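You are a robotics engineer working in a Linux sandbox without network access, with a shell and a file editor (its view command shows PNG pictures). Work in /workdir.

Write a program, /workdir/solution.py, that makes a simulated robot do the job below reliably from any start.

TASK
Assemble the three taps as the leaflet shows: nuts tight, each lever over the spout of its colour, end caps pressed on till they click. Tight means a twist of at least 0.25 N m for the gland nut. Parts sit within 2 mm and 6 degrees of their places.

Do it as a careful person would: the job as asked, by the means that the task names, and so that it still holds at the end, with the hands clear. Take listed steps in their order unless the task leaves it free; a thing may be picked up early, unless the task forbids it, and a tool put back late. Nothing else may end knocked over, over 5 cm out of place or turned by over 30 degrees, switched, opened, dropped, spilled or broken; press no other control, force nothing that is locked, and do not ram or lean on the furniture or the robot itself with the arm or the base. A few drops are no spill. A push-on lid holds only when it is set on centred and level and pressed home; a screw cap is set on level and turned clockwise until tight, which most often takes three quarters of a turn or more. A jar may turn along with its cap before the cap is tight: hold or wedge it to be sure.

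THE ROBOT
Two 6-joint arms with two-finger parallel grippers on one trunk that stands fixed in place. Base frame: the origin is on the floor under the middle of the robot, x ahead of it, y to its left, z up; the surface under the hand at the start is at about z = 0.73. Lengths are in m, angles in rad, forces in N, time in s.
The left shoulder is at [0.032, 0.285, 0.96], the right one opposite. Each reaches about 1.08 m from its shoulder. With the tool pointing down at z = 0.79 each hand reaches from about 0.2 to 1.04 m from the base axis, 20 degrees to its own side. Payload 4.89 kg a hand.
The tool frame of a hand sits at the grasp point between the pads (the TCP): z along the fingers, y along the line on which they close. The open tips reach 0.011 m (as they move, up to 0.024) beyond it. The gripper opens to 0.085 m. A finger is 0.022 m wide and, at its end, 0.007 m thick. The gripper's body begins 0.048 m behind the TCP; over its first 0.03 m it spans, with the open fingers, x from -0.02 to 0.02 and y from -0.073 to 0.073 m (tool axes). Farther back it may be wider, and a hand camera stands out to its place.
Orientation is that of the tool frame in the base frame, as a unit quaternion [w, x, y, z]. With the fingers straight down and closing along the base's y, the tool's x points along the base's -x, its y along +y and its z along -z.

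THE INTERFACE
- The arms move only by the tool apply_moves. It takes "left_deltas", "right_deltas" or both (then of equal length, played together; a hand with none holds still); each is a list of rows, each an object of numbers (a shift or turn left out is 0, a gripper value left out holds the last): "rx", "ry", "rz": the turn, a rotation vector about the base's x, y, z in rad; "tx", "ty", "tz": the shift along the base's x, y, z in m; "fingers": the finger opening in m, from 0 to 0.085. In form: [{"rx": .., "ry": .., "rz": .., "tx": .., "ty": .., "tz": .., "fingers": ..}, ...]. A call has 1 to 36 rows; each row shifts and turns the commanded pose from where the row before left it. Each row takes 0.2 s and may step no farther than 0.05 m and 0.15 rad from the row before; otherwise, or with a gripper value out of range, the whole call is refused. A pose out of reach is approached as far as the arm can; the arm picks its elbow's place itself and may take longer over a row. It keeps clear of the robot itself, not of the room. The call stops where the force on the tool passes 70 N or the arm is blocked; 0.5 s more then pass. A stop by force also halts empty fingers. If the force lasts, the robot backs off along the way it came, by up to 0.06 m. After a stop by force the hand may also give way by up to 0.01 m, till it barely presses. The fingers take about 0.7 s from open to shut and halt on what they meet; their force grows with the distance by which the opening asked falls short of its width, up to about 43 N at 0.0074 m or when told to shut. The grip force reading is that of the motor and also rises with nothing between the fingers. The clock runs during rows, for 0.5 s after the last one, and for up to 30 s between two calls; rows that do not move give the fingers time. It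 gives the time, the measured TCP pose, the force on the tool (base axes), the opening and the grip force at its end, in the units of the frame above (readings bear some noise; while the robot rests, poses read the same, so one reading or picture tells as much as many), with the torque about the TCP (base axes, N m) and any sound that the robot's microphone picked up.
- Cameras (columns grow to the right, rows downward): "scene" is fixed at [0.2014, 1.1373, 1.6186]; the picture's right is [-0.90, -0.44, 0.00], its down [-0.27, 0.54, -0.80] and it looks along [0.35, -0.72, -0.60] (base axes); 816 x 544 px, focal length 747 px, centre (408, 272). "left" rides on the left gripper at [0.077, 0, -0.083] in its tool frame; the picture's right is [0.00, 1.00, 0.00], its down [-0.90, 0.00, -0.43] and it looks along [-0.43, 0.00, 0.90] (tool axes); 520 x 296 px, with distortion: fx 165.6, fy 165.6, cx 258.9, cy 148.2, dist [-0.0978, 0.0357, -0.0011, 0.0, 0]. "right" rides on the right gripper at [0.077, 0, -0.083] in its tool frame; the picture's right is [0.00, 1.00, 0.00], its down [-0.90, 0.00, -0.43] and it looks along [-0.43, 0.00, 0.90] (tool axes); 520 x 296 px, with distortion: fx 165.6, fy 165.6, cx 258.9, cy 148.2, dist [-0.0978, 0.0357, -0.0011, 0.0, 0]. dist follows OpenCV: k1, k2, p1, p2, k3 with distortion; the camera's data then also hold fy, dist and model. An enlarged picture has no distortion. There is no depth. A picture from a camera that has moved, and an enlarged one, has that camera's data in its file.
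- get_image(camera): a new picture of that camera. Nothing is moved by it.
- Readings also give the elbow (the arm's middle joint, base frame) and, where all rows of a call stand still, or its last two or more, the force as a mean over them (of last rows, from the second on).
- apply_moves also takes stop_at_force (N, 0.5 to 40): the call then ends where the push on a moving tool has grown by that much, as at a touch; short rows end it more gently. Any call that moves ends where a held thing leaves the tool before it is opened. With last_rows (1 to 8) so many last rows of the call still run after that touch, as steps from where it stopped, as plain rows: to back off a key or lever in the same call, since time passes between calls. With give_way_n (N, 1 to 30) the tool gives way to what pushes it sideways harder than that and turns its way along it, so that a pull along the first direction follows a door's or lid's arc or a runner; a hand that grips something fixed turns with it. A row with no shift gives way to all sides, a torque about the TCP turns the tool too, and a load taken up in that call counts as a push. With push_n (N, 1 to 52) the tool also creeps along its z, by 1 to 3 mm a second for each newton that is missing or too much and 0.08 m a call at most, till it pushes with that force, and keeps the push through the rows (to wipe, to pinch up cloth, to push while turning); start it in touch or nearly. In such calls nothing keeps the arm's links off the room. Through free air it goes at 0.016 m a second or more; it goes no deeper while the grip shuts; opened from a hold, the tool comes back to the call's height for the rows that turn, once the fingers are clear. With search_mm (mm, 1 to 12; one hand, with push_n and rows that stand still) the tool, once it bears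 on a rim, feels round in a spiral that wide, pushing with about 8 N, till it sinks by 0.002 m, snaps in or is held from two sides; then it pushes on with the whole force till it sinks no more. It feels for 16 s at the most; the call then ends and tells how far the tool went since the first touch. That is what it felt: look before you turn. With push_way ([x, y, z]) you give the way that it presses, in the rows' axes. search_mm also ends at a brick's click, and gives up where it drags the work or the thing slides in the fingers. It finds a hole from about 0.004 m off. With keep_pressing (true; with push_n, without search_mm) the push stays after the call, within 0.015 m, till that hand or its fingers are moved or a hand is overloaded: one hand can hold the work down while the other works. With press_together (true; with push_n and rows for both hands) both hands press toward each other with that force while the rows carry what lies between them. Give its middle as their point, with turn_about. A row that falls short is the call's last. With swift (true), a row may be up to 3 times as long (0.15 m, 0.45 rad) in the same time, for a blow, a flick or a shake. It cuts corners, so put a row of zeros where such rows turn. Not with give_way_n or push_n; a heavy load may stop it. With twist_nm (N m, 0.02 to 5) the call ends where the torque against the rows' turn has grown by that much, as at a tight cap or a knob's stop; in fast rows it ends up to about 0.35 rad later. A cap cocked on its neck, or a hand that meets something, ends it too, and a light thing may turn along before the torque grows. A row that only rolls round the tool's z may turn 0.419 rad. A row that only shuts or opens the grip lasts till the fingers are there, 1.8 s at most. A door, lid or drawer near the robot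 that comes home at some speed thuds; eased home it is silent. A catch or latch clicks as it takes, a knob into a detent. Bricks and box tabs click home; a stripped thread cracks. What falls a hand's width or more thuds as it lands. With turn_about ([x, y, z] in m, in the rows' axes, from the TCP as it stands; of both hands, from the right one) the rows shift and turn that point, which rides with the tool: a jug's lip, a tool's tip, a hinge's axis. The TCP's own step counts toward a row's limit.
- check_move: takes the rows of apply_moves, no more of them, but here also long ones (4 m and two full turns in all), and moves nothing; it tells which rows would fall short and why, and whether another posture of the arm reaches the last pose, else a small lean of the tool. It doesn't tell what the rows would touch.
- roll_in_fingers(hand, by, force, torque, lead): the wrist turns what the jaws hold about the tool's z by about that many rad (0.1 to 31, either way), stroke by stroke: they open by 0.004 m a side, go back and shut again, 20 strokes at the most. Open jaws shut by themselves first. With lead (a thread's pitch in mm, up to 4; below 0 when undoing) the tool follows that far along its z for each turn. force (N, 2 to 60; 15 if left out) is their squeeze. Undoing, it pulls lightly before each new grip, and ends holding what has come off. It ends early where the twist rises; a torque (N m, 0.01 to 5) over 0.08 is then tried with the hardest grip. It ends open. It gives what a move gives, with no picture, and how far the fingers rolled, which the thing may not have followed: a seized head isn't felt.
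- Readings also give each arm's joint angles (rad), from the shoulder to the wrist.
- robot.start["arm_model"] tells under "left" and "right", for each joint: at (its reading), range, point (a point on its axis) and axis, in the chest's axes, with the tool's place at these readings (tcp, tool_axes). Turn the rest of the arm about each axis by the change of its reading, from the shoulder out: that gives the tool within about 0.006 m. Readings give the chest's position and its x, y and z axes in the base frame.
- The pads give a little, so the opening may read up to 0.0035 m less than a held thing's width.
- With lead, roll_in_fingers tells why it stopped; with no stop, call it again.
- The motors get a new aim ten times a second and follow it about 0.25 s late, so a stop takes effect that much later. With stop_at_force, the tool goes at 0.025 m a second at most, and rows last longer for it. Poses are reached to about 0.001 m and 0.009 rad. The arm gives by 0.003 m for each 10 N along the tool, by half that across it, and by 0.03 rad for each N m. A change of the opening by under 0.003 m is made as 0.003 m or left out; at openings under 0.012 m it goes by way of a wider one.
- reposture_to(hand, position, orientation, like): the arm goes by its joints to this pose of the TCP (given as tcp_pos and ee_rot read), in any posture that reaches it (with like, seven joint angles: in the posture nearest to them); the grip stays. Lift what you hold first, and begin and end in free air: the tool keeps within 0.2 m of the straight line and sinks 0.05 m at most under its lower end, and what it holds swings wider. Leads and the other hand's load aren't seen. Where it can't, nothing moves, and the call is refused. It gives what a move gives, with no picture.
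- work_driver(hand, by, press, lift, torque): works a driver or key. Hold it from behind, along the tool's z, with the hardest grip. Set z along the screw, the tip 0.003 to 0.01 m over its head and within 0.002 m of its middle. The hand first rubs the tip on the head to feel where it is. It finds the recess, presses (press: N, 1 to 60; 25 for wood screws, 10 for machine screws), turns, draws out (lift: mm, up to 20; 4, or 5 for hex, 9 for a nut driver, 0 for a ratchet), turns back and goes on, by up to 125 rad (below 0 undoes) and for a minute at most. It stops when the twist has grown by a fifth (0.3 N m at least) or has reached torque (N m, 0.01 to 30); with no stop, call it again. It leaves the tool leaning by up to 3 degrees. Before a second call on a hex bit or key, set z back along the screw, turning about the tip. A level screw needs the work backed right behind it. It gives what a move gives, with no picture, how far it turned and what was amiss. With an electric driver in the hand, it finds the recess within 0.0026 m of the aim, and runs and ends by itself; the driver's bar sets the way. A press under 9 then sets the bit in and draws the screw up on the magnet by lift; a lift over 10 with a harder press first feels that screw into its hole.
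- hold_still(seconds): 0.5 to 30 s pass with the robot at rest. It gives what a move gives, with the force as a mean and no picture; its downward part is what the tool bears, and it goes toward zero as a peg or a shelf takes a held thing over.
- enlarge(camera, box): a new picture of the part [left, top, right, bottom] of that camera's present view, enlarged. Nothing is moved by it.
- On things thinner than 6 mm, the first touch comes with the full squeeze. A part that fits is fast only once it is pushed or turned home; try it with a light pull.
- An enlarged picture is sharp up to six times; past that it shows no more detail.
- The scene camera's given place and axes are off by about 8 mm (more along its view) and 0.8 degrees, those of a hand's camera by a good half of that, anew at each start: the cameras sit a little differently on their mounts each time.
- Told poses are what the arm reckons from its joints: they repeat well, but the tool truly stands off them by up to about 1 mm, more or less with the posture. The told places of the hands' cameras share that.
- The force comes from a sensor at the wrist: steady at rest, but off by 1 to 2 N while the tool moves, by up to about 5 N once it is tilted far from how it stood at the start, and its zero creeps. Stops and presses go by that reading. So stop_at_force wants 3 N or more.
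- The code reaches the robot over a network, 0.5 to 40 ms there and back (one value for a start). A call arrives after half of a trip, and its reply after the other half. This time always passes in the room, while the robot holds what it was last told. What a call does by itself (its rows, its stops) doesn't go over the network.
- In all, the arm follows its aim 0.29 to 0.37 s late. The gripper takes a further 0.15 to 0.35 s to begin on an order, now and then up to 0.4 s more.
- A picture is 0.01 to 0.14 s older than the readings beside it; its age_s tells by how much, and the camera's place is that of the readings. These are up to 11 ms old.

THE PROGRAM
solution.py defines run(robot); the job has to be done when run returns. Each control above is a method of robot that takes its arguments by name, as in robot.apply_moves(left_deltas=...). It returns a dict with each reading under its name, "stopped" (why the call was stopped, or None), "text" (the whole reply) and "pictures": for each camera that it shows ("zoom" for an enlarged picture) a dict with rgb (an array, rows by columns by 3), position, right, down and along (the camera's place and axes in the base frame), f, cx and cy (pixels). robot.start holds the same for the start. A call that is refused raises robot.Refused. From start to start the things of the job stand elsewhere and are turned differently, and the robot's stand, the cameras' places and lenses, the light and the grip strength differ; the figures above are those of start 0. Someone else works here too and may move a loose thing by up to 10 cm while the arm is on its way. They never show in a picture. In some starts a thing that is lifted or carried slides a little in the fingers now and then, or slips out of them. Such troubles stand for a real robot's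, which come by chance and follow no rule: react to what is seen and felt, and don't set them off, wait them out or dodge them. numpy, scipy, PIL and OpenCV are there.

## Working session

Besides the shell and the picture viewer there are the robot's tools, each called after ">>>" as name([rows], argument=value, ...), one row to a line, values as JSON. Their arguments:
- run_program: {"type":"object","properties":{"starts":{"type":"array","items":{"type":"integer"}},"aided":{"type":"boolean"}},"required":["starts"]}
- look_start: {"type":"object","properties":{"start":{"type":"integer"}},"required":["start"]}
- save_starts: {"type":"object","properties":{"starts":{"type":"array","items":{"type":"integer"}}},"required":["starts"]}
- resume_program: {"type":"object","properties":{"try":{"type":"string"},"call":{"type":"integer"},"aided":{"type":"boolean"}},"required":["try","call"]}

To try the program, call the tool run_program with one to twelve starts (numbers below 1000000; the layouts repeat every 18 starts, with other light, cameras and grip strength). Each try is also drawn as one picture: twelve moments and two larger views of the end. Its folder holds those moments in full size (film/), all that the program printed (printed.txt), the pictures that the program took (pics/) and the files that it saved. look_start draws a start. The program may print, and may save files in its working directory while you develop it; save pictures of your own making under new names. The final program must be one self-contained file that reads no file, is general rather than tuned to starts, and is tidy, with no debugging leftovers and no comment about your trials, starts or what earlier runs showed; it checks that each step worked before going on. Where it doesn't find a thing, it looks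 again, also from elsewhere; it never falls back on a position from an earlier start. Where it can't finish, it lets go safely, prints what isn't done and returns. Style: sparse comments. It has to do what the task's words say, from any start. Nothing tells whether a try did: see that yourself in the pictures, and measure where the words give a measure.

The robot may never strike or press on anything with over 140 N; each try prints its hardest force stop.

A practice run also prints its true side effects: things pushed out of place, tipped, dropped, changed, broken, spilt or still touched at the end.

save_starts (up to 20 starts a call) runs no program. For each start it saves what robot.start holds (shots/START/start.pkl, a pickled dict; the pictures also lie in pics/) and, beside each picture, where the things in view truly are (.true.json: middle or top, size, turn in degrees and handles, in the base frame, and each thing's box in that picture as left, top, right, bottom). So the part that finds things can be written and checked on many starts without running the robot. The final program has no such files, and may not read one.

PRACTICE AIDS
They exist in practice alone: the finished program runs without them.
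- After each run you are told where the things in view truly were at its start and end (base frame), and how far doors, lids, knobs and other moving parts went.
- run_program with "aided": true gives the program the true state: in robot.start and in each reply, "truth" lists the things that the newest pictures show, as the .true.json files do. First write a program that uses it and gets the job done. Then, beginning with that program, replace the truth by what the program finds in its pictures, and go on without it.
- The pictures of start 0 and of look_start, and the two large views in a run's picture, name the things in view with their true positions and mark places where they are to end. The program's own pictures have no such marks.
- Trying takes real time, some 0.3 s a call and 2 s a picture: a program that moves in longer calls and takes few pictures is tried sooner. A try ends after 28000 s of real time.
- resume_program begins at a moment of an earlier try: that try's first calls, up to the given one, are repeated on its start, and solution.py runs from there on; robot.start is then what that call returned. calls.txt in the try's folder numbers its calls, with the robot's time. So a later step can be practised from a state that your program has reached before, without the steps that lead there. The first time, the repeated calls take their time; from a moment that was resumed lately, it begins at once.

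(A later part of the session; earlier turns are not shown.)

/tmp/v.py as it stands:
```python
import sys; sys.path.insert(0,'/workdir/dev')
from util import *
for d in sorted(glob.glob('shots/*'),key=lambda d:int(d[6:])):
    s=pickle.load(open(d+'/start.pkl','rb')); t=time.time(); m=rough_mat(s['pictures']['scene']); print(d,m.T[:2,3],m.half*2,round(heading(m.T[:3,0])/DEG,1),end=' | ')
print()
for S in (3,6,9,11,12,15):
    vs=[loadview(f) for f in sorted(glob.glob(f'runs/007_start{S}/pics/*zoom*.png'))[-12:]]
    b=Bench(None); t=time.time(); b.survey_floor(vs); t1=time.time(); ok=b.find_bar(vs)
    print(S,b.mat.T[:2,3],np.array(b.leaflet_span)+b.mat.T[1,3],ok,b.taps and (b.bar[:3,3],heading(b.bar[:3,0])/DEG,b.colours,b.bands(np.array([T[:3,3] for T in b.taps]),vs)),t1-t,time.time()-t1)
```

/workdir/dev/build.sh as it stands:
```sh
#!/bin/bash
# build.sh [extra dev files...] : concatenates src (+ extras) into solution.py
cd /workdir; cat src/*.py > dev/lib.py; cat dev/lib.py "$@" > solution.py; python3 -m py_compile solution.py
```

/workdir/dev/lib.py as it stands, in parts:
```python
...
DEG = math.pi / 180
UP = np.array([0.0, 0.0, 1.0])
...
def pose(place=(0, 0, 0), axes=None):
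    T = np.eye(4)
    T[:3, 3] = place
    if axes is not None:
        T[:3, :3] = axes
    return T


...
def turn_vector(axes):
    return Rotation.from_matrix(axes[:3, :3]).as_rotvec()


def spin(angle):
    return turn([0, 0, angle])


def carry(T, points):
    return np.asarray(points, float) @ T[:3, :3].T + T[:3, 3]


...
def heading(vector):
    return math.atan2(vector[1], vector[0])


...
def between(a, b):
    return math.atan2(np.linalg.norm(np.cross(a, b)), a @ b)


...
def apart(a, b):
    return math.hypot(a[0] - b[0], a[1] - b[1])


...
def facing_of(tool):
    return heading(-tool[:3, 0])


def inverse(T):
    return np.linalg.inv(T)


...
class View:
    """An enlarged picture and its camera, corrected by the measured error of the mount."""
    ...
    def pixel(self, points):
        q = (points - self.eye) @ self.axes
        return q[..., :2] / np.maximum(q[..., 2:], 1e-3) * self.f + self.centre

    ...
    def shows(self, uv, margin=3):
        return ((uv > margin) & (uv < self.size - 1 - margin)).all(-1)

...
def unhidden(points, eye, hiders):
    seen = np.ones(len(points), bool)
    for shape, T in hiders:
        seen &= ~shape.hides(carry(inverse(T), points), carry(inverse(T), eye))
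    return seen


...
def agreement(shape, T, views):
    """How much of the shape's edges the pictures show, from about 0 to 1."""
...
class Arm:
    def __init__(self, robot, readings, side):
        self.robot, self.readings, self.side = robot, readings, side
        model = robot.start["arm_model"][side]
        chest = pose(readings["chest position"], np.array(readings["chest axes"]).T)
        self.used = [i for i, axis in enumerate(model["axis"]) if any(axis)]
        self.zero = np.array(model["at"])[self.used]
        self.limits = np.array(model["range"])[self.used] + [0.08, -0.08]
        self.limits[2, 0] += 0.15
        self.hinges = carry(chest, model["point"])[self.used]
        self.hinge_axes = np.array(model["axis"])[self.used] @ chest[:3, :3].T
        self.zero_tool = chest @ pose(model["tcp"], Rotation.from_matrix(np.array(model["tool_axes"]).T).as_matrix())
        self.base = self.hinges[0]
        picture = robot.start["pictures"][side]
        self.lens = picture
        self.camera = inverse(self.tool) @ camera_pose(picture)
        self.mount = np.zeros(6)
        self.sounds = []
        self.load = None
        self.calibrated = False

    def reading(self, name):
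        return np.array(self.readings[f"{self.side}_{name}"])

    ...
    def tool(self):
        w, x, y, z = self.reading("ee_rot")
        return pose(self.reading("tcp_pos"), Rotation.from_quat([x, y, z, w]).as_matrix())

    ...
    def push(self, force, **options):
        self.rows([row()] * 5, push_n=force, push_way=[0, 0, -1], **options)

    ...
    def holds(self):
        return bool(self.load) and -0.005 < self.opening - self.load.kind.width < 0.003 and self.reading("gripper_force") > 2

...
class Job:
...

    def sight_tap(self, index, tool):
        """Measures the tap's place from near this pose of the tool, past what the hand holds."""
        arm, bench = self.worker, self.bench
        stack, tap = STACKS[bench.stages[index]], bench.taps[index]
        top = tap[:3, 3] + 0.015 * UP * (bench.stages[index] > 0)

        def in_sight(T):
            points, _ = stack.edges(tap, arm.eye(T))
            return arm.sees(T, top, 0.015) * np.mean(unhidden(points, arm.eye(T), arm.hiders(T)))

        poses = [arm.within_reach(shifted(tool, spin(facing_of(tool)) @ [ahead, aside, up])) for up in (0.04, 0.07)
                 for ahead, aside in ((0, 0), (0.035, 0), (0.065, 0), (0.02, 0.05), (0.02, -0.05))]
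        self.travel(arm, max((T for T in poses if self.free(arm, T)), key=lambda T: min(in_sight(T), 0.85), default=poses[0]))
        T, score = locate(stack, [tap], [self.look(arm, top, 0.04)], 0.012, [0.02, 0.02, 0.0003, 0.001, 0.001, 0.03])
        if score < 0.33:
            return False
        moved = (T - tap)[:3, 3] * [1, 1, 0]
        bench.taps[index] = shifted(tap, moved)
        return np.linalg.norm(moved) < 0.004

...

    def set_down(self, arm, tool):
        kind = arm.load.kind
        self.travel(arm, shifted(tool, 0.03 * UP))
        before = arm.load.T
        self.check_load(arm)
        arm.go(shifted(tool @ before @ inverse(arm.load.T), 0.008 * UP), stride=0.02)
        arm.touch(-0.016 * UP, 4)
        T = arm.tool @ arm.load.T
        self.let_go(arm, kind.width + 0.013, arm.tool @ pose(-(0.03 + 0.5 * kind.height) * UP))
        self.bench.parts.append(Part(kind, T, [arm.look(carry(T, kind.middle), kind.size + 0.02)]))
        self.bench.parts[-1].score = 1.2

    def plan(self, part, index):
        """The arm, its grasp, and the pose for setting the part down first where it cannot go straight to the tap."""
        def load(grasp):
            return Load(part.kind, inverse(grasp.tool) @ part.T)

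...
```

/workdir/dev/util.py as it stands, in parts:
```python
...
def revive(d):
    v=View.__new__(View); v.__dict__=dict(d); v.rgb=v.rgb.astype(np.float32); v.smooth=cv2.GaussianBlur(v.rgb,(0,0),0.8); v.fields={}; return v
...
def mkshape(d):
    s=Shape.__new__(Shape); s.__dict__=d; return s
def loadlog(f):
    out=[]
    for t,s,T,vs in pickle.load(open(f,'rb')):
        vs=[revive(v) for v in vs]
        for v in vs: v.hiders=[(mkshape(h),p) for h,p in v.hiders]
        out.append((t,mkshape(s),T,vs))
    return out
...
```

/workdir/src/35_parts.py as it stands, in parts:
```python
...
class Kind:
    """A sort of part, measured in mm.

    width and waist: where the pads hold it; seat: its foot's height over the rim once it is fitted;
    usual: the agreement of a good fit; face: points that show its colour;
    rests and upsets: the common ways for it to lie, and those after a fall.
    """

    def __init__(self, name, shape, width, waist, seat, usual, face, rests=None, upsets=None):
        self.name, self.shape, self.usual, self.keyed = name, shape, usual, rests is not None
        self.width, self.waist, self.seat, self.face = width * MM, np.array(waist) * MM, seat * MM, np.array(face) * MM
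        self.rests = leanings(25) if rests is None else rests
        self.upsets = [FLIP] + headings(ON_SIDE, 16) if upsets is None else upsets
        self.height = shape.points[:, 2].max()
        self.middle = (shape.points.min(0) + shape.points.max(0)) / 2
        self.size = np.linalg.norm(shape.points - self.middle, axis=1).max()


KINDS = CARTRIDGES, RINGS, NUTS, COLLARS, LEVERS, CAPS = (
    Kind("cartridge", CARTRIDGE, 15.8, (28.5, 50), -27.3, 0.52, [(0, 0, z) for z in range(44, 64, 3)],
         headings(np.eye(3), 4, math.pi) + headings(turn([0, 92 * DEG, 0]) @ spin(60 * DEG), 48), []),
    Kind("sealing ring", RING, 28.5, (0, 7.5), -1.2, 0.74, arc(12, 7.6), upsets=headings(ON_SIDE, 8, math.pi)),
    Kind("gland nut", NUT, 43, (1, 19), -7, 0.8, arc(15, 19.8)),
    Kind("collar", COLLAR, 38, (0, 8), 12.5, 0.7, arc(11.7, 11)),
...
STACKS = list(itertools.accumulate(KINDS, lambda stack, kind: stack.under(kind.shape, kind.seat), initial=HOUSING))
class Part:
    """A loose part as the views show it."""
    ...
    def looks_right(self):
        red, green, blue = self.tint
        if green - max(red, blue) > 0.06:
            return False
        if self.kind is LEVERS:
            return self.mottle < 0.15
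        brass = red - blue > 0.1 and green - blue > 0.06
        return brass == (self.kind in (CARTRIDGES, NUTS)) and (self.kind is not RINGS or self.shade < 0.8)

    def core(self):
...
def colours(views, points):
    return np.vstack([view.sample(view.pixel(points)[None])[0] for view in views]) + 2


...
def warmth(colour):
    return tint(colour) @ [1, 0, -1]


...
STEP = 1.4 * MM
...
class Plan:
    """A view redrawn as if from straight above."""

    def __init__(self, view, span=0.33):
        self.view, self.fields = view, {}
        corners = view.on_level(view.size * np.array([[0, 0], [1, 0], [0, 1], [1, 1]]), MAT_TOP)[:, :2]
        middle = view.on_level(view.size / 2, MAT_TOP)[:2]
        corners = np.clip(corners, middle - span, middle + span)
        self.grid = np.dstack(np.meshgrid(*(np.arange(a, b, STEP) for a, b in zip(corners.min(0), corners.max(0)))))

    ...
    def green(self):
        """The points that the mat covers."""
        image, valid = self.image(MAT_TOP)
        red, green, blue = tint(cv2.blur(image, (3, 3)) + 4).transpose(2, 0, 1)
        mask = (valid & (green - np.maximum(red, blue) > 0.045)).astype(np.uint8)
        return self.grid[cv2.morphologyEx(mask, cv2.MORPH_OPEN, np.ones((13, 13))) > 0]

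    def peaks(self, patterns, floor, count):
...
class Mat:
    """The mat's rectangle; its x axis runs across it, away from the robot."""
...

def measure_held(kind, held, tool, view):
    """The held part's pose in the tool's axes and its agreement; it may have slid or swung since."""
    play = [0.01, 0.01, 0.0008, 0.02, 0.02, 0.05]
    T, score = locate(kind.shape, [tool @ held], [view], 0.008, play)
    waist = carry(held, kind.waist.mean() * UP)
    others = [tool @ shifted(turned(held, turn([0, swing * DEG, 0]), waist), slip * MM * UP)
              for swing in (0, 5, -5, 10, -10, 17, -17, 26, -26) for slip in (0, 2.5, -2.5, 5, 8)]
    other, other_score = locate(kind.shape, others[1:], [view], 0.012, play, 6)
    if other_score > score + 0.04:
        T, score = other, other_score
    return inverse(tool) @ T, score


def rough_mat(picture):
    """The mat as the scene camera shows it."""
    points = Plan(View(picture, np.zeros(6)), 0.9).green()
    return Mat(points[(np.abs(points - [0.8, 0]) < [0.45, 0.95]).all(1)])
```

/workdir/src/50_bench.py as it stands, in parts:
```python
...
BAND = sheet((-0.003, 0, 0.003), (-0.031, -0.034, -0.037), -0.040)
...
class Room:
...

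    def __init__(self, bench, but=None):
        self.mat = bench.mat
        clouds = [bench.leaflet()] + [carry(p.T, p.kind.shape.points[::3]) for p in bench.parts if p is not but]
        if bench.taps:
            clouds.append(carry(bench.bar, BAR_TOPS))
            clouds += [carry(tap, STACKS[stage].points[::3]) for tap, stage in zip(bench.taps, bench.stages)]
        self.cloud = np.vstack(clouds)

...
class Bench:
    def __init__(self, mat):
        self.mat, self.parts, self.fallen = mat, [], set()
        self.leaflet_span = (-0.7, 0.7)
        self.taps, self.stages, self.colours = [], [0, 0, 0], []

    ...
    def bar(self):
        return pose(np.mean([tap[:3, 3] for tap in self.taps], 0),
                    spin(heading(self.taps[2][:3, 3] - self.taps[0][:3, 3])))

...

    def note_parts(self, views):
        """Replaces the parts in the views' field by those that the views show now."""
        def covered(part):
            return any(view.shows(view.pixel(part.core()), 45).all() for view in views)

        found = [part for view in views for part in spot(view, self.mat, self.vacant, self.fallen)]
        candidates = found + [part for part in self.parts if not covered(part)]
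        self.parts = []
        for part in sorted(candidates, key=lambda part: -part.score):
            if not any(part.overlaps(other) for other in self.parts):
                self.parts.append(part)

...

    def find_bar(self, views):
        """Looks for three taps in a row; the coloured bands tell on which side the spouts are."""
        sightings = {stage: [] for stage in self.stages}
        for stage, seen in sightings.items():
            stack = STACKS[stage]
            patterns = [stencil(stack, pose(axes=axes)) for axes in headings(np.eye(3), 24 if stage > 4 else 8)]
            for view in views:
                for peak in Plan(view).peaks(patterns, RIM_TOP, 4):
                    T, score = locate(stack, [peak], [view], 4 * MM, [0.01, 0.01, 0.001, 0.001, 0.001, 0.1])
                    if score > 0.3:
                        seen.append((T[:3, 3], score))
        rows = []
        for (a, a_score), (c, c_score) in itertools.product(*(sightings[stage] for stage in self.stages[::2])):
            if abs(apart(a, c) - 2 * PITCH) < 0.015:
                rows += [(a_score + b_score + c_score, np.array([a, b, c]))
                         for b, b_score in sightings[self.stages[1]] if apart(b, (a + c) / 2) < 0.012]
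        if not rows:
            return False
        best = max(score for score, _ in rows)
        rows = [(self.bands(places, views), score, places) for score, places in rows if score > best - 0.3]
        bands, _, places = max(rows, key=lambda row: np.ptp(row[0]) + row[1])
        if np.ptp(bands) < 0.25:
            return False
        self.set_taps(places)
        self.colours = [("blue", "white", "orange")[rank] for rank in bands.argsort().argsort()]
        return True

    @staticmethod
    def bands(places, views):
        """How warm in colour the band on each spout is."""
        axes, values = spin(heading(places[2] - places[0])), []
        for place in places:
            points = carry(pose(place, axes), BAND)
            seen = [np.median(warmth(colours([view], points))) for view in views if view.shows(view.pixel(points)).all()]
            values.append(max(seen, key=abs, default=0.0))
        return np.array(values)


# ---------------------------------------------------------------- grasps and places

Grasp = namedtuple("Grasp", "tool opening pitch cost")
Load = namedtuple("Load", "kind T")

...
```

View /tmp/m.png

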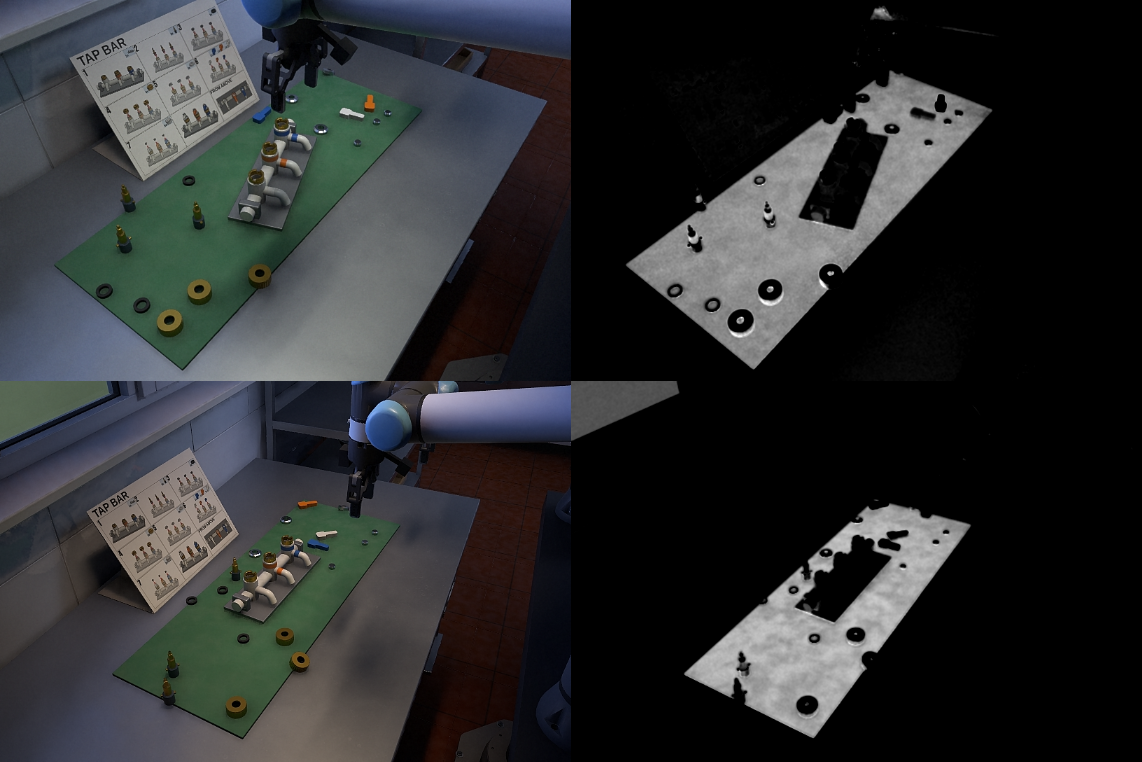

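```bash
cd /workdir && python3 - <<'E'
s=open('/workdir/src/35_parts.py').read()
s=s.replace('''        if green - max(red, blue) > 0.06:
            return False
        if self.kind is LEVERS:
            return self.mottle < 0.15
        brass = red - blue > 0.1 and green - blue > 0.06
        return brass == (self.kind in (CARTRIDGES, NUTS)) and (self.kind is not RINGS or self.shade < 0.8)
''','''        brass, greenish = red - blue > 0.1 and green - blue > 0.06, green - max(red, blue) > 0.06
        if self.kind is LEVERS:
            return self.mottle < 0.15 and not greenish
        if self.kind in (CARTRIDGES, NUTS):
            return brass
        return not brass and not greenish and (self.kind is not RINGS or self.shade < 0.8)
''')
s=s.replace('''        return self.grid[cv2.morphologyEx(mask, cv2.MORPH_OPEN, np.ones((13, 13))) > 0]
''','''        mask = cv2.morphologyEx(mask, cv2.MORPH_OPEN, np.ones((13, 13)))
        _, labels, stats, _ = cv2.connectedComponentsWithStats(mask)
        return self.grid[(mask > 0) & (stats[labels, cv2.CC_STAT_AREA] > 0.15 * mask.sum())]
''')
s=s.replace('''    points = Plan(View(picture, np.zeros(6)), 0.9).green()
    return Mat(points[(np.abs(points - [0.8, 0]) < [0.45, 0.95]).all(1)])
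''','''    plan = Plan(View(picture, np.zeros(6)))
    plan.grid = np.dstack(np.meshgrid(np.arange(0.3, 1.25, STEP), np.arange(-0.95, 0.95, STEP)))
    return Mat(plan.green())
''')
s=s.replace("def __init__(self, view, span=0.33):","def __init__(self, view):").replace("corners = np.clip(corners, middle - span, middle + span)","corners = np.clip(corners, middle - 0.3, middle + 0.3)")
open('/workdir/src/35_parts.py','w').write(s)
s=open('/workdir/src/50_bench.py').read()
a=s.index("        axes, values = spin(heading(places[2] - places[0])), []"); b=s.index("# ---------------------------------------------------------------- grasps")
s=s[:a]+'''        axes, values = spin(heading(places[2] - places[0])), []
        for place, stage in zip(places, self.stages):
            tap = pose(place, axes)
            points, seen = carry(tap, BAND), []
            for view in views:
                if (view.shows(view.pixel(points)) & unhidden(points, view.eye, [(STACKS[stage], tap)])).all():
                    seen.append(np.median(warmth(colours([view], points))))
            values.append(np.median(seen or [0]))
        return np.array(values)


'''+s[b:]
s=s.replace('''    @staticmethod
    def bands(places, views):''','''    def bands(self, places, views):''')
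s=s.replace('''        if np.ptp(bands) < 0.25:
            return False
''','''        if np.diff(np.sort(bands)).min() < 0.08:
            return False
''')
open('/workdir/src/50_bench.py','w').write(s)
E
cat > dev/trace.py <<'E'


# ---- dev tracing
import pickle, time, traceback
np.set_printoptions(precision=1, suppress=True, linewidth=200, legacy='1.25')
LOG = []; JOB = []; T0 = time.time()
def dbg(*a):
    with open('trace.txt', 'a') as f: print('%6.0f' % (JOB[0].arms[0].readings['clock'] if JOB else 0), *a, file=f)
def keep(tag, shape, T, views):
    with open('log.pkl', 'ab') as f:
        pickle.dump((tag, shape.__dict__, T, [{**v.__dict__, 'smooth': None, 'fields': {}, 'rgb': v.rgb.astype(np.uint8), 'hiders': [(h.__dict__, p) for h, p in v.hiders]} for v in views]), f)
def pp(p): return '%s %s tilt%.0f yaw%.0f s%.2f w%.2f sh%.2f' % (p.kind.name, p.middle * 1000, p.tilt / DEG, heading(p.T[:3, 0]) / DEG, p.score, p.warmth, p.shade)
def wrap(owner, name, after=None, before=None):
    f = owner[name] if isinstance(owner, dict) else getattr(owner, name)
    def g(*a, **k):
        if before: before(*a, **k)
        r = f(*a, **k)
        if after: after(r, *a, **k)
        return r
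    if isinstance(owner, dict): owner[name] = g
    else: setattr(owner, name, g)
G = globals(); LAST = {}
wrap(G, 'locate', lambda r, shape, guesses, views, *a: LAST.update(r=r, shape=shape, guess=guesses[0], views=views))
def last(tag):
    keep(tag, LAST['shape'], LAST['r'][0], LAST['views']); o = inverse(LAST['guess']) @ LAST['r'][0]
    return 'off %s rot %s score %.2f' % (o[:3, 3] * 1000, turn_vector(o) / DEG, LAST['r'][1])
wrap(Job, '__init__', lambda r, s, robot: JOB.append(s))
wrap(Job, 'calibrate', lambda r, s, arm, marks: dbg('calibrated', arm.side, arm.mount * 1000, r.ravel() * 1000))
def _notes(r, s, views):
    dbg('parts:', len(s.parts), 'mat', s.mat.T[:2, 3] * 1000, s.mat.half * 2000, 'leaflet', np.array(s.leaflet_span) * 1000)
    for p in sorted(s.parts, key=lambda p: KINDS.index(p.kind)): dbg('    ', pp(p))
wrap(Bench, 'note_parts', _notes)
wrap(Bench, 'find_bar', lambda r, s, views: dbg('find_bar', r, s.taps and (s.bar[:3, 3] * 1000, round(heading(s.bar[:3, 0]) / DEG, 1), s.colours, s.bands(np.array([T[:3, 3] for T in s.taps]), views) * 100)))
def _measure(r, part, views, mat):
    T = r.T if r else LAST['r'][0]; keep('measure ' + part.kind.name + ('' if r else ' FAIL'), part.kind.shape, T, views)
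    dbg('  measured', pp(r or Part(part.kind, T, views)), [round(float(agreement(part.kind.shape, T, [v])), 2) for v in views], 'moved %.1f' % (apart(T[:3, 3], part.T[:3, 3]) * 1000), '' if r else 'FAIL')
wrap(G, 'measure', _measure)
def _held(r, kind, held, tool, view):
    keep('held ' + kind.name, kind.shape, tool @ r[0], [view])
    dbg('  held', r[0][:3, 3] * 1000, 'd', (r[0] - held)[:3, 3] * 1000, 'tilt %.1f' % (between(r[0][:3, 2], -UP) / DEG), 'score %.2f' % r[1])
wrap(G, 'measure_held', _held)
wrap(Job, 'mount', before=lambda s, i: dbg('MOUNT', KINDS[s.bench.stages[i]].name, i, 'real %.0f cpu %.0f' % (time.time() - T0, time.process_time())))
wrap(Job, 'pick', before=lambda s, arm, part, g: dbg('  pick', arm.side, 'facing %.0f pitch %.0f open %.0f cost %.2f' % (facing_of(g.tool) / DEG, g.pitch / DEG, g.opening * 1000, g.cost)))
wrap(Job, 'set_down', lambda r, s, arm, tool, *a: dbg('  set down', arm.side, pp(s.bench.parts[-1])))
wrap(Job, 'sight_tap', lambda r, s, i, tool: dbg('  tap', r, last('tap')))
wrap(Job, 'seated', lambda r, s, i: dbg('  seated', r, last('seated ' + KINDS[s.bench.stages[i]].name)))
wrap(Job, 'recover', before=lambda s, t: dbg('TROUBLE', t))
def _call(r, arm, control, **k):
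    opts = {a: b for a, b in k.items() if not a.endswith('deltas') and a != 'hand'}
    rows = k.get(arm.side + '_deltas', [])
    extra = [l for l in r['text'].split('\n') if l and not l.startswith(('left_', 'right_', 'chest', 'clock', 'left joints'))]
    if opts or extra or (len(rows) == 1 and list(rows[0]) == ['fingers']):
        s = JOB[0]; foot = ''
        if arm.load and s.bench.taps:
            p = (arm.tool @ arm.load.T)[:3, 3]; t = min(s.bench.taps, key=lambda T: apart(T[:3, 3], p))
            foot = 'foot %s' % ((p - t[:3, 3]) * 1000) if apart(t[:3, 3], p) < 0.02 else 'z %.1f' % (p[2] * 1000)
        else: foot = 'tcp %s' % (arm.tool[:3, 3] * 1000)
        opts.pop('push_way', None)
        dbg('   ', opts or (rows[0] if len(rows) == 1 else 'move'), foot, 'F', arm.reading('wrist_force'), 'o %.1f g %.0f' % (arm.opening * 1000, arm.reading('gripper_force')), [e.replace('the force on the tool changed by as much as was asked; the commanded pose now lies on the row\'s line, as far along as the tool got', 'touch')[:150] for e in extra] or '')
wrap(Arm, 'call', _call)
E
sed -i 's/^def loadlog(f):/def loadlog_old(f):/' dev/util.py; cat >> dev/util.py <<'E'
def loadlog(f,want=lambda t:True):
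    out=[]
    with open(f,'rb') as h:
        while True:
            try: t,s,T,vs=pickle.load(h)
            except EOFError: break
            if not want(t): continue
            vs=[revive(v) for v in vs]
            for v in vs: v.hiders=[(mkshape(h_),p) for h_,p in v.hiders]
            out.append((t,mkshape(s),T,vs))
    return out
E
dev/build.sh dev/trace.py; python3 /tmp/v.py
```

```text
shots/0 [0.76 0.12] [0.36 0.95] 0.1 | shots/1 [0.8  0.16] [0.34 0.9 ] -0.3 | shots/2 [0.66 0.32] [0.36 0.94] -0.3 | shots/3 [0.72 0.21] [0.37 0.96] -0.6 | shots/4 [0.7  0.25] [0.35 0.91] 0.7 | shots/5 [0.81 0.12] [0.35 0.94] 0.2 | shots/6 [0.87 0.18] [0.36 0.96] 0.0 | shots/7 [0.8  0.18] [0.35 0.92] -2.5 | shots/8 [0.74 0.2 ] [0.35 0.92] -1.5 | shots/9 [0.69 0.23] [0.35 0.93] 0.1 | shots/10 [0.76 0.23] [0.35 0.91] -1.8 | shots/11 [0.84 0.19] [0.34 0.91] -0.2 | shots/12 [0.68 0.14] [0.35 0.94] -0.6 | shots/13 [0.69 0.29] [0.34 0.89] 0.4 | shots/14 [0.75 0.21] [0.34 0.9 ] 0.5 | shots/15 [0.71 0.3 ] [0.35 0.92] 0.0 | shots/16 [0.83 0.17] [0.36 0.95] 0.2 | shots/17 [0.78 0.18] [0.35 0.93] -4.1 | shots/18 [0.76 0.14] [0.36 0.92] -0.9 | shots/24 [0.85 0.18] [0.36 0.94] -0.8 | shots/36 [0.75 0.12] [0.35 0.92] -0.2 | shots/1002 [0.71 0.18] [0.35 0.93] -0.5 | 
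3 [0.71 0.19] [-0.03  0.44] True (array([0.74, 0.2 , 0.83]), -89.89410375676412, ['white', 'orange', 'blue'], array([ 0.05,  0.37, -0.23])) 0.4901294708251953 1.8901951313018799
6 [0.84 0.19] [0.06 0.53] True (array([0.85, 0.1 , 0.83]), -0.8260056318433019, ['white', 'orange', 'blue'], array([ 0.02,  0.34, -0.15])) 0.45374512672424316 1.877425193786621
9 [0.7  0.24] [0.04 0.51] False [] 0.43514323234558105 1.866807460784912
11 [0.85 0.19] [-0.08  0.39] True (array([0.82, 0.3 , 0.83]), 4.106401983995064, ['white', 'orange', 'blue'], array([-0.02,  0.38, -0.44])) 0.32207226753234863 1.9561426639556885
12 [0.7  0.17] [-0.11  0.36] True (array([0.74, 0.16, 0.82]), -91.29891358198147, ['white', 'orange', 'blue'], array([ 0.04,  0.43, -0.15])) 0.4277651309967041 1.873969554901123
15 [0.71 0.3 ] [0.04 0.51] True (array([0.66, 0.22, 0.83]), 165.4629571750252, ['white', 'orange', 'blue'], array([ 0.03,  0.15, -0.23])) 0.4128885269165039 1.4495744705200195
```

>>> run_program(starts=[0])

```text
start 0: the program ran to its end; ended at 1228 s after 690 calls; force stops 0; side effects: none; picture: runs/011_start0/film.png
truly, at the start (base frame, m): tap bar middle [0.739, 0.136, 0.782], turned -70.0 degrees; tap cartridge middle [0.778, 0.352, 0.774], turned 159.0 degrees; sealing ring middle [0.889, 0.269, 0.742], turned 49.0 degrees; chrome collar middle [0.75, -0.073, 0.743], turned -93.0 degrees; white lever middle [0.715, -0.173, 0.745], turned -80.0 degrees; tap cartridge middle [0.932, 0.405, 0.774], turned -155.0 degrees; sealing ring middle [0.807, 0.575, 0.742], turned 37.0 degrees; chrome collar middle [0.892, -0.141, 0.743], turned -53.0 degrees; orange lever middle [0.704, -0.25, 0.745], turned 27.0 degrees; tap cartridge middle [0.853, 0.484, 0.774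], turned 80.0 degrees; sealing ring middle [0.728, 0.555, 0.742], turned 85.0 degrees; chrome collar middle [0.887, -0.33, 0.743], turned -47.0 degrees; blue lever middle [0.908, -0.032, 0.745], turned 3.0 degrees; gland nut middle [0.594, 0.383, 0.748], turned -46.0 degrees; end cap middle [0.645, -0.079, 0.743], turned -91.0 degrees; gland nut middle [0.661, 0.475, 0.748], turned -104.0 degrees
truly, at the end (base frame, m): tap bar middle [0.739, 0.136, 0.782], turned -70.0 degrees; tap cartridge middle [0.785, 0.052, 0.836], turned 109.0 degrees; sealing ring middle [0.626, 0.03, 0.742], turned 19.0 degrees; chrome collar middle [0.721, 0.23, 0.844], turned -43.0 degrees; white lever middle [0.703, 0.224, 0.857], turned -69.0 degrees; tap cartridge middle [0.753, 0.14, 0.836], turned 112.0 degrees; sealing ring middle [0.721, 0.231, 0.83], turned 0.0 degrees; chrome collar middle [0.753, 0.141, 0.843], turned -3.0 degrees; orange lever middle [0.735, 0.134, 0.857], turned -68.0 degrees; sealing ring middle [0.753, 0.14, 0.83], turned 48.0 degrees; chrome collar middle [0.887, -0.33, 0.743], turned -47.0 degrees; blue lever middle [0.908, -0.032, 0.745], turned 3.0 degrees; gland nut middle [0.721, 0.23, 0.828], turned -32.0 degrees; end cap middle [0.721, 0.231, 0.87], turned -70.0 degrees; gland nut middle [0.753, 0.141, 0.828], turned 176.0 degrees; end cap middle [0.753, 0.14, 0.87], turned 14.0 degrees
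TROUBLE no further cartridge is to be seen
TROUBLE the sealing ring does not go home
TROUBLE the sealing ring does not go home
TROUBLE the sealing ring cannot be taken where it lies
TROUBLE ('the sealing ring was missed', array([0.8, 0.4, 0.7]))
TROUBLE the sealing ring does not go home
TROUBLE ('the sealing ring was missed', array([0.8, 0.3, 0.7]))
TROUBLE ('the sealing ring was missed', array([0.8, 0.3, 0.7]))
TROUBLE the sealing ring does not go home
TROUBLE the sealing ring cannot be taken where it lies
TROUBLE the sealing ring does not go home
TROUBLE the sealing ring cannot be taken where it lies
TROUBLE the sealing ring does not go home
```

```bash
cd /workdir && wc -l runs/011_start0/trace.txt; head -175 runs/011_start0/trace.txt | cut -c1-170 | grep -v "^ *[0-9]*      \(gland\|end cap\|collar\|lever\)"
```

```text
514 runs/011_start0/trace.txt
     5     move tcp [ 646.7 -374.4  980.5] F [0.2 0.  0.1] o 85.3 g 0 ["right joints allow a turn about the tool's z of: [3.142, -2.793]"]
     7     move tcp [ 815.8 -373.9  979.4] F [ 0.   0.4 -0.2] o 85.3 g 0 ["right joints allow a turn about the tool's z of: [3.142, -2.793]"]
     8     move tcp [ 923.8 -377.1  980.5] F [ 0.3  0.1 -0.1] o 85.3 g 0 ["right joints allow a turn about the tool's z of: [3.142, -2.793]"]
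    11     move tcp [ 889.5 -155.2  979.2] F [-0.2 -0.4  0.1] o 85.3 g 0 ["right joints allow a turn about the tool's z of: [2.967, -2.967]"]
    13     move tcp [ 814.6 -120.6  980.2] F [ 0.3 -0.3  0.2] o 85.3 g 0 ["right joints allow a turn about the tool's z of: [2.967, -2.967]"]
    15     move tcp [ 646.  -121.1  979.9] F [ 0.4 -0.6  0. ] o 85.3 g 0 ["right joints allow a turn about the tool's z of: [2.967, -3.142]"]
    18     move tcp [ 420.2 -599.7 1050.8] F [ 0.3 -0.4  0.2] o 85.3 g 0 ["right joints allow a turn about the tool's z of: [3.84, -2.269]"]
    36 find_bar True (array([752.1, 140.7, 825.5]), -70.2, ['white', 'orange', 'blue'], array([  5.4,  40.7, -23.5]))
    64 calibrated left [ 1.6 -1.1  1.4 -2.9  0.4 -3.9] [720.  231.  826.  752.5 141.7 826.1 784.9  52.6 826.3]
    64 parts: 13 mat [756.7 133.1] [350.3 923.2] leaflet [-250.  220.]
    64      sealing ring [810.8   9.9 741.1] tilt0 yaw0 s0.61 w0.05 sh0.60
    86     move tcp [ 691.4 -229.6  859.7] F [-0.1 -0.4 -0.2] o 85.3 g 0 ["right joints allow a turn about the tool's z of: [3.142, -2.793]"]
    87     move tcp [ 642.6 -244.3  859.9] F [ 0.6 -0.2  0. ] o 85.3 g 0 ["right joints allow a turn about the tool's z of: [3.142, -2.793]"]
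    90     move tcp [ 604.6 -255.3  859.7] F [-0.5 -0.2 -0.1] o 85.3 g 0 ["right joints allow a turn about the tool's z of: [3.316, -2.793]"]
    92     move tcp [ 642.9 -223.7  859.6] F [-0.3 -0.4  0.3] o 85.3 g 0 ["right joints allow a turn about the tool's z of: [4.538, -1.571]"]
    96     move tcp [ 603.3 -232.5  859.2] F [-0.1 -0.5 -0.1] o 85.3 g 0 ["right joints allow a turn about the tool's z of: [5.76, -0.175]"]
   100     move tcp [ 573.4 -187.3  861. ] F [ 0.  -0.3  0. ] o 85.3 g 0 ["right joints allow a turn about the tool's z of: [3.665, -2.269]"]
   101     move tcp [ 672.  -235.6  957.8] F [-0.4 -0.2 -0.5] o 85.3 g 0 ["right joints allow a turn about the tool's z of: [3.142, -2.793]"]
   103     move tcp [ 615.9 -329.6  858.6] F [-0.2 -0.3  0.4] o 85.3 g 0 ["right joints allow a turn about the tool's z of: [2.793, -3.142]"]
   105     move tcp [ 653.7 -259.9  859.9] F [-0.2 -0.1 -0.1] o 85.3 g 0 ["right joints allow a turn about the tool's z of: [1.92, -4.014]"]
   108     move tcp [ 617.1 -272.7  860.4] F [ 0.  -0.4  0. ] o 85.3 g 0 ["right joints allow a turn about the tool's z of: [0.698, -5.236]"]
   108 calibrated right [ 4.9  2.3 -4.7 -4.5 -2.5 -2.3] [ 644.5 -238.2  739.2]
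   108 parts: 26 mat [758.  135.6] [350.5 918.9] leaflet [-250.  220.]
   108      cartridge [852.3 486.1 773.7] tilt0 yaw-100 s1.20 w0.48 sh0.78
   108      cartridge [931.8 407.  773.9] tilt0 yaw-154 s1.05 w0.48 sh0.72
   108      sealing ring [728.1 555.9 741.5] tilt0 yaw-0 s1.15 w0.05 sh0.59
   108      sealing ring [889.2 269.7 741. ] tilt0 yaw0 s1.12 w0.04 sh0.54
   108      sealing ring [806.7 575.9 741.1] tilt0 yaw0 s1.11 w0.02 sh0.49
   108      sealing ring [811.8  16.6 741.1] tilt0 yaw0 s0.61 w0.06 sh0.61
   108 MOUNT cartridge 0 real 130 cpu 52
   142     move tcp [ 419.4 -601.4 1050.7] F [ 0.  -0.2  0. ] o 85.3 g 0 ["right joints allow a turn about the tool's z of: [3.84, -2.094]"]
   147   measured cartridge [853.  485.1 772.6] tilt0 yaw-100 s1.27 w0.42 sh0.65 [0.68, 0.64] moved 1.4 
   147   pick left facing -0 pitch 0 open 29 cost 0.01
   153     {'stop_at_force': 5} tcp [852.6 485.  790.4] F [ 0.4 -0.3  0.1] o 29.1 g 0 
   155     {'fingers': 0.0} tcp [852.2 485.7 790.3] F [ 0.5 -0.7  0.6] o 15.6 g 42 
   157   held [-1.2  0.8 54.1] d [-0.5  0.8  0. ] tilt 0.4 score 0.63
   159   tap True off [ 0.2  0.1 -0.1] rot [-0. -0. -0.] score 0.87
   159   held [-1.5  0.4 53.9] d [-0.3 -0.4 -0.3] tilt 0.4 score 0.65
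   165     {'stop_at_force': 5.0} foot [  0.7   0.  -27.6] F [1.4 0.8 1.1] o 15.6 g 43 ['stopped in row 14 (left hand): touch']
   166     {'push_n': 8} foot [  0.7  -0.  -27.7] F [1.8 1.7 6.7] o 15.6 g 43 
   168     {'fingers': 0.0288} foot [  0.8  -0.  -27.6] F [-0.1  0.1  0.1] o 28.4 g 0 
   170   seated True off [ 0.1 -0.4  1.3] rot [ 0.1 -0.   1.5] score 0.61
   170 MOUNT cartridge 1 real 170 cpu 54
   174   measured cartridge [931.8 406.3 774.1] tilt0 yaw-154 s1.32 w0.47 sh0.50 [0.71, 0.66] moved 0.8 
   174   pick left facing -0 pitch 0 open 29 cost 0.00
   179     {'stop_at_force': 5} tcp [931.9 405.9 791.9] F [-0.6  0.   0.4] o 28.4 g 0 
   181     {'fingers': 0.0} tcp [931.9 405.9 792. ] F [-0.8  0.1  0.8] o 15.9 g 43 
   183   held [-0.9  1.  54.4] d [-0.7  1.   0.2] tilt 0.8 score 0.62
   186   tap True off [-0.  -0.4 -0. ] rot [0. 0. 0.] score 0.80
   186   held [-0.2 -1.4 54.6] d [ 0.6 -2.4  0.2] tilt 1.1 score 0.60
   192     {'stop_at_force': 5.0} foot [ -0.1  -0.4 -26.9] F [ 0.  -0.2  1. ] o 15.9 g 43 ['stopped in row 13 (left hand): touch']
   193     {'push_n': 8} foot [ -0.   -0.4 -26.9] F [-1.4  0.6  7.2] o 15.9 g 42 
   195     {'fingers': 0.0288} foot [  0.   -0.4 -26.9] F [0.  0.  0.5] o 28.4 g 0 
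   196   seated True off [0.3 0.6 0.7] rot [ 0.  -0.1  0.5] score 0.65
   196 MOUNT cartridge 2 real 195 cpu 57
   196 TROUBLE no further cartridge is to be seen
   203     move tcp [ 628.4 -350.7  980.9] F [-0.3 -0.4  0. ] o 85.3 g 0 ["right joints allow a turn about the tool's z of: [3.142, -2.793]"]
   205     move tcp [ 803.2 -351.2  979.7] F [-0.2 -0.5  0.3] o 85.3 g 0 ["right joints allow a turn about the tool's z of: [3.142, -2.793]"]
   206     move tcp [ 917.5 -358.5  980. ] F [-0.5 -0.1  0.2] o 85.3 g 0 ["right joints allow a turn about the tool's z of: [3.142, -2.793]"]
   209     move tcp [ 886.5 -138.   979.7] F [-0.4 -0.3 -0.5] o 85.3 g 0 ["right joints allow a turn about the tool's z of: [2.967, -2.967]"]
   211     move tcp [ 804.7 -102.3  979.8] F [ 0.  -0.2 -0.1] o 85.3 g 0 ["right joints allow a turn about the tool's z of: [2.967, -2.967]"]
   212     move tcp [630.3 -98.8 979.6] F [-0.7 -0.7  0. ] o 85.3 g 0 ["right joints allow a turn about the tool's z of: [2.967, -3.142]"]
   216     move tcp [ 420.  -600.1 1050. ] F [-0.1 -0.4 -0.1] o 85.3 g 0 ["right joints allow a turn about the tool's z of: [3.84, -2.269]"]
   232 find_bar True (array([752.1, 143. , 825.3]), -70.0, ['white', 'orange', 'blue'], array([  4.6,  44.4, -27.9]))
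   232 parts: 21 mat [757.7 136. ] [350.  919.2] leaflet [-250.  220.]
   232      cartridge [778.  353.2 773.6] tilt0 yaw160 s1.07 w0.43 sh1.24
   232      sealing ring [728.4 555.6 741.4] tilt0 yaw-0 s1.16 w0.05 sh0.59
   232      sealing ring [889.3 269.8 741.1] tilt0 yaw0 s1.12 w0.04 sh0.54
   232      sealing ring [806.9 575.7 741.1] tilt0 yaw0 s1.11 w0.02 sh0.51
   232 MOUNT cartridge 2 real 264 cpu 96
   266   measured cartridge [778.2 353.  773.6] tilt0 yaw159 s1.31 w0.44 sh0.77 [0.67, 0.69] moved 0.3 
   266   pick left facing -0 pitch 0 open 29 cost 0.01
   271     {'stop_at_force': 5} tcp [778.3 353.  792. ] F [ 0.2 -0.4  0.6] o 28.4 g 0 
   272     {'fingers': 0.0} tcp [778.3 353.  791.8] F [ 0.3 -0.3  0.6] o 15.9 g 43 
   274   held [-0.9  1.2 54.6] d [-0.9  1.2  0.1] tilt 0.5 score 0.60
   278   tap True off [3.5 0.3 0. ] rot [0. 0. 0.] score 0.77
   278   held [ 0.1  0.1 54.4] d [ 1.  -1.1 -0.2] tilt 0.5 score 0.60
   286     {'stop_at_force': 5.0} foot [ -0.4  -0.4 -26.2] F [ 0.3 -0.1  0.4] o 15.9 g 43 ['stopped in row 13 (left hand): touch']
   288     {'push_n': 8} foot [ -0.3  -0.5 -26.3] F [-1.2  0.6  7.8] o 15.9 g 43 
   290     {'fingers': 0.0288} foot [ -0.2  -0.5 -26.2] F [ 0.1 -0.2  0. ] o 28.4 g 0 
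   291   seated True off [-0.2 -0.3  1.8] rot [ 0.2 -0.1 -0.5] score 0.55
   291 MOUNT sealing ring 0 real 305 cpu 98
   297   measured sealing ring [728.4 555.7 742.8] tilt0 yaw0 s0.94 w-0.06 sh0.46 [0.7, 0.69] moved 0.1 
   297   pick left facing 15 pitch 0 open 42 cost 0.01
   300     {'stop_at_force': 5} tcp [728.2 556.8 764.3] F [0.2 0.5 0.1] o 41.6 g 0 
   302     {'fingers': 0.024} tcp [728.3 556.6 764.8] F [-0.4  1.1  1. ] o 25.6 g 6 
   303   held [-3.2  1.2 31. ] d [-3.3  1.2  4.9] tilt 0.3 score 0.51
   306   tap True off [1.7 0.1 0. ] rot [0.  0.  0.2] score 0.72
   306   held [-2.9 -0.3 30.7] d [ 0.3 -1.5 -0.3] tilt 1.1 score 0.53
   306 TROUBLE the sealing ring does not go home
   308   held [-2.5  1.4 30.7] d [ 0.4  1.7 -0. ] tilt 1.2 score 0.50
   311     {'stop_at_force': 4} z 733.5 F [-0.5  0.4 -0.3] o 25.2 g 6 ['stopped in row 6 (left hand): touch']
   312     {'fingers': 0.0415} z 733.5 F [-0.4  0.4  0. ] o 42.0 g 0 
   313   set down left sealing ring [754.8 406.7 737.6] tilt1 yaw-16 s1.20 w-0.08 sh0.49
   313 MOUNT sealing ring 0 real 329 cpu 100
   317   measured sealing ring [806.9 575.8 742. ] tilt0 yaw-0 s0.96 w-0.05 sh0.43 [0.67, 0.76] moved 0.1 
   317   pick left facing 15 pitch 0 open 42 cost 0.01
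   320     {'stop_at_force': 5} tcp [807.5 575.4 763.6] F [0.2 0.4 0.5] o 42.0 g 0 
   322     {'fingers': 0.024} tcp [807.5 575.4 763.8] F [ 0.4 -0.1  1.1] o 25.6 g 6 
   323   held [-1.1  0.3 28.4] d [-1.6  0.3  2.5] tilt 0.1 score 0.51
   326   tap True off [-0.2  0.2  0. ] rot [0.  0.  0.2] score 0.72
   326   held [-0.4  0.4 28.3] d [ 0.8  0.1 -0.1] tilt 0.4 score 0.55
   332     {'stop_at_force': 5.0} foot [-0.2  0.  21.1] F [-0.7  0.4 -0.2] o 28.8 g 19 ['stopped in row 12 (left hand): touch']
   334     {'push_n': 8} foot [0.1 0.  7.3] F [ 0.1 -0.1  0.3] o 28.8 g 20 
   343     {'push_n': 10, 'search_mm': 3} foot [ 1.7  0.9 -2.5] F [-1.6 -0.9  1.4] o 28.4 g 19 ['the left tool went since the first touch: [0.0015, 0.0012, -0.0008]', 'st
   345     {'fingers': 0.0415} foot [ 2.2  1.2 -3. ] F [-0.6 -0.1 -0.1] o 41.6 g 0 
   346   seated True off [-1.8  0.8  2.2] rot [-0.1 -0.1  0. ] score 0.71
   346 MOUNT sealing ring 1 real 370 cpu 101
   351   measured sealing ring [889.2 269.6 741.9] tilt0 yaw0 s0.94 w0.04 sh0.50 [0.81, 0.58] moved 0.3 
   351   pick left facing -15 pitch 0 open 42 cost 0.01
   355     {'stop_at_force': 5} tcp [889.3 269.1 764. ] F [ 0.5 -0.2 -0.1] o 41.6 g 0 
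   356     {'fingers': 0.024} tcp [889.3 269.  764.3] F [ 0.5 -0.2  0.4] o 25.2 g 5 
   357   held [-6.   0.5 34.1] d [-6.3  0.5  7.6] tilt 4.6 score 0.49
   360   tap True off [ 0.6 -0.2  0. ] rot [-0.  -0.   0.5] score 0.68
   360   held [-6.2  0.4 34.2] d [-0.2 -0.1  0.1] tilt 4.5 score 0.55
   360 TROUBLE the sealing ring does not go home
   362   held [-6.6  1.1 34.2] d [-0.4  0.7  0. ] tilt 4.8 score 0.48
   365     {'stop_at_force': 4} z 729.6 F [-0.5  0.   2.4] o 25.2 g 5 
   367     {'fingers': 0.0415} z 728.6 F [ 0.5 -0.2  0.1] o 42.0 g 0 
   368   set down left sealing ring [834.6 325.5 733.7] tilt1 yaw8 s1.20 w-0.05 sh0.50
   368 MOUNT sealing ring 1 real 393 cpu 104
   368 TROUBLE the sealing ring cannot be taken where it lies
   375     move tcp [ 591.1 -386.2  979.4] F [-0.3 -0.6 -0.5] o 85.3 g 0 ["right joints allow a turn about the tool's z of: [3.142, -2.793]"]
   376     move tcp [ 803.  -390.2  980.1] F [-0.3 -0.6 -0.1] o 85.3 g 0 ["right joints allow a turn about the tool's z of: [3.142, -2.793]"]
   378     move tcp [ 933.5 -394.4  979.4] F [-0.6 -0.8 -0.5] o 85.3 g 0 ["right joints allow a turn about the tool's z of: [3.142, -2.793]"]
   381     move tcp [ 900.9 -209.1  980.4] F [-0.5 -0.8 -0.3] o 85.3 g 0 ["right joints allow a turn about the tool's z of: [2.967, -2.967]"]
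```

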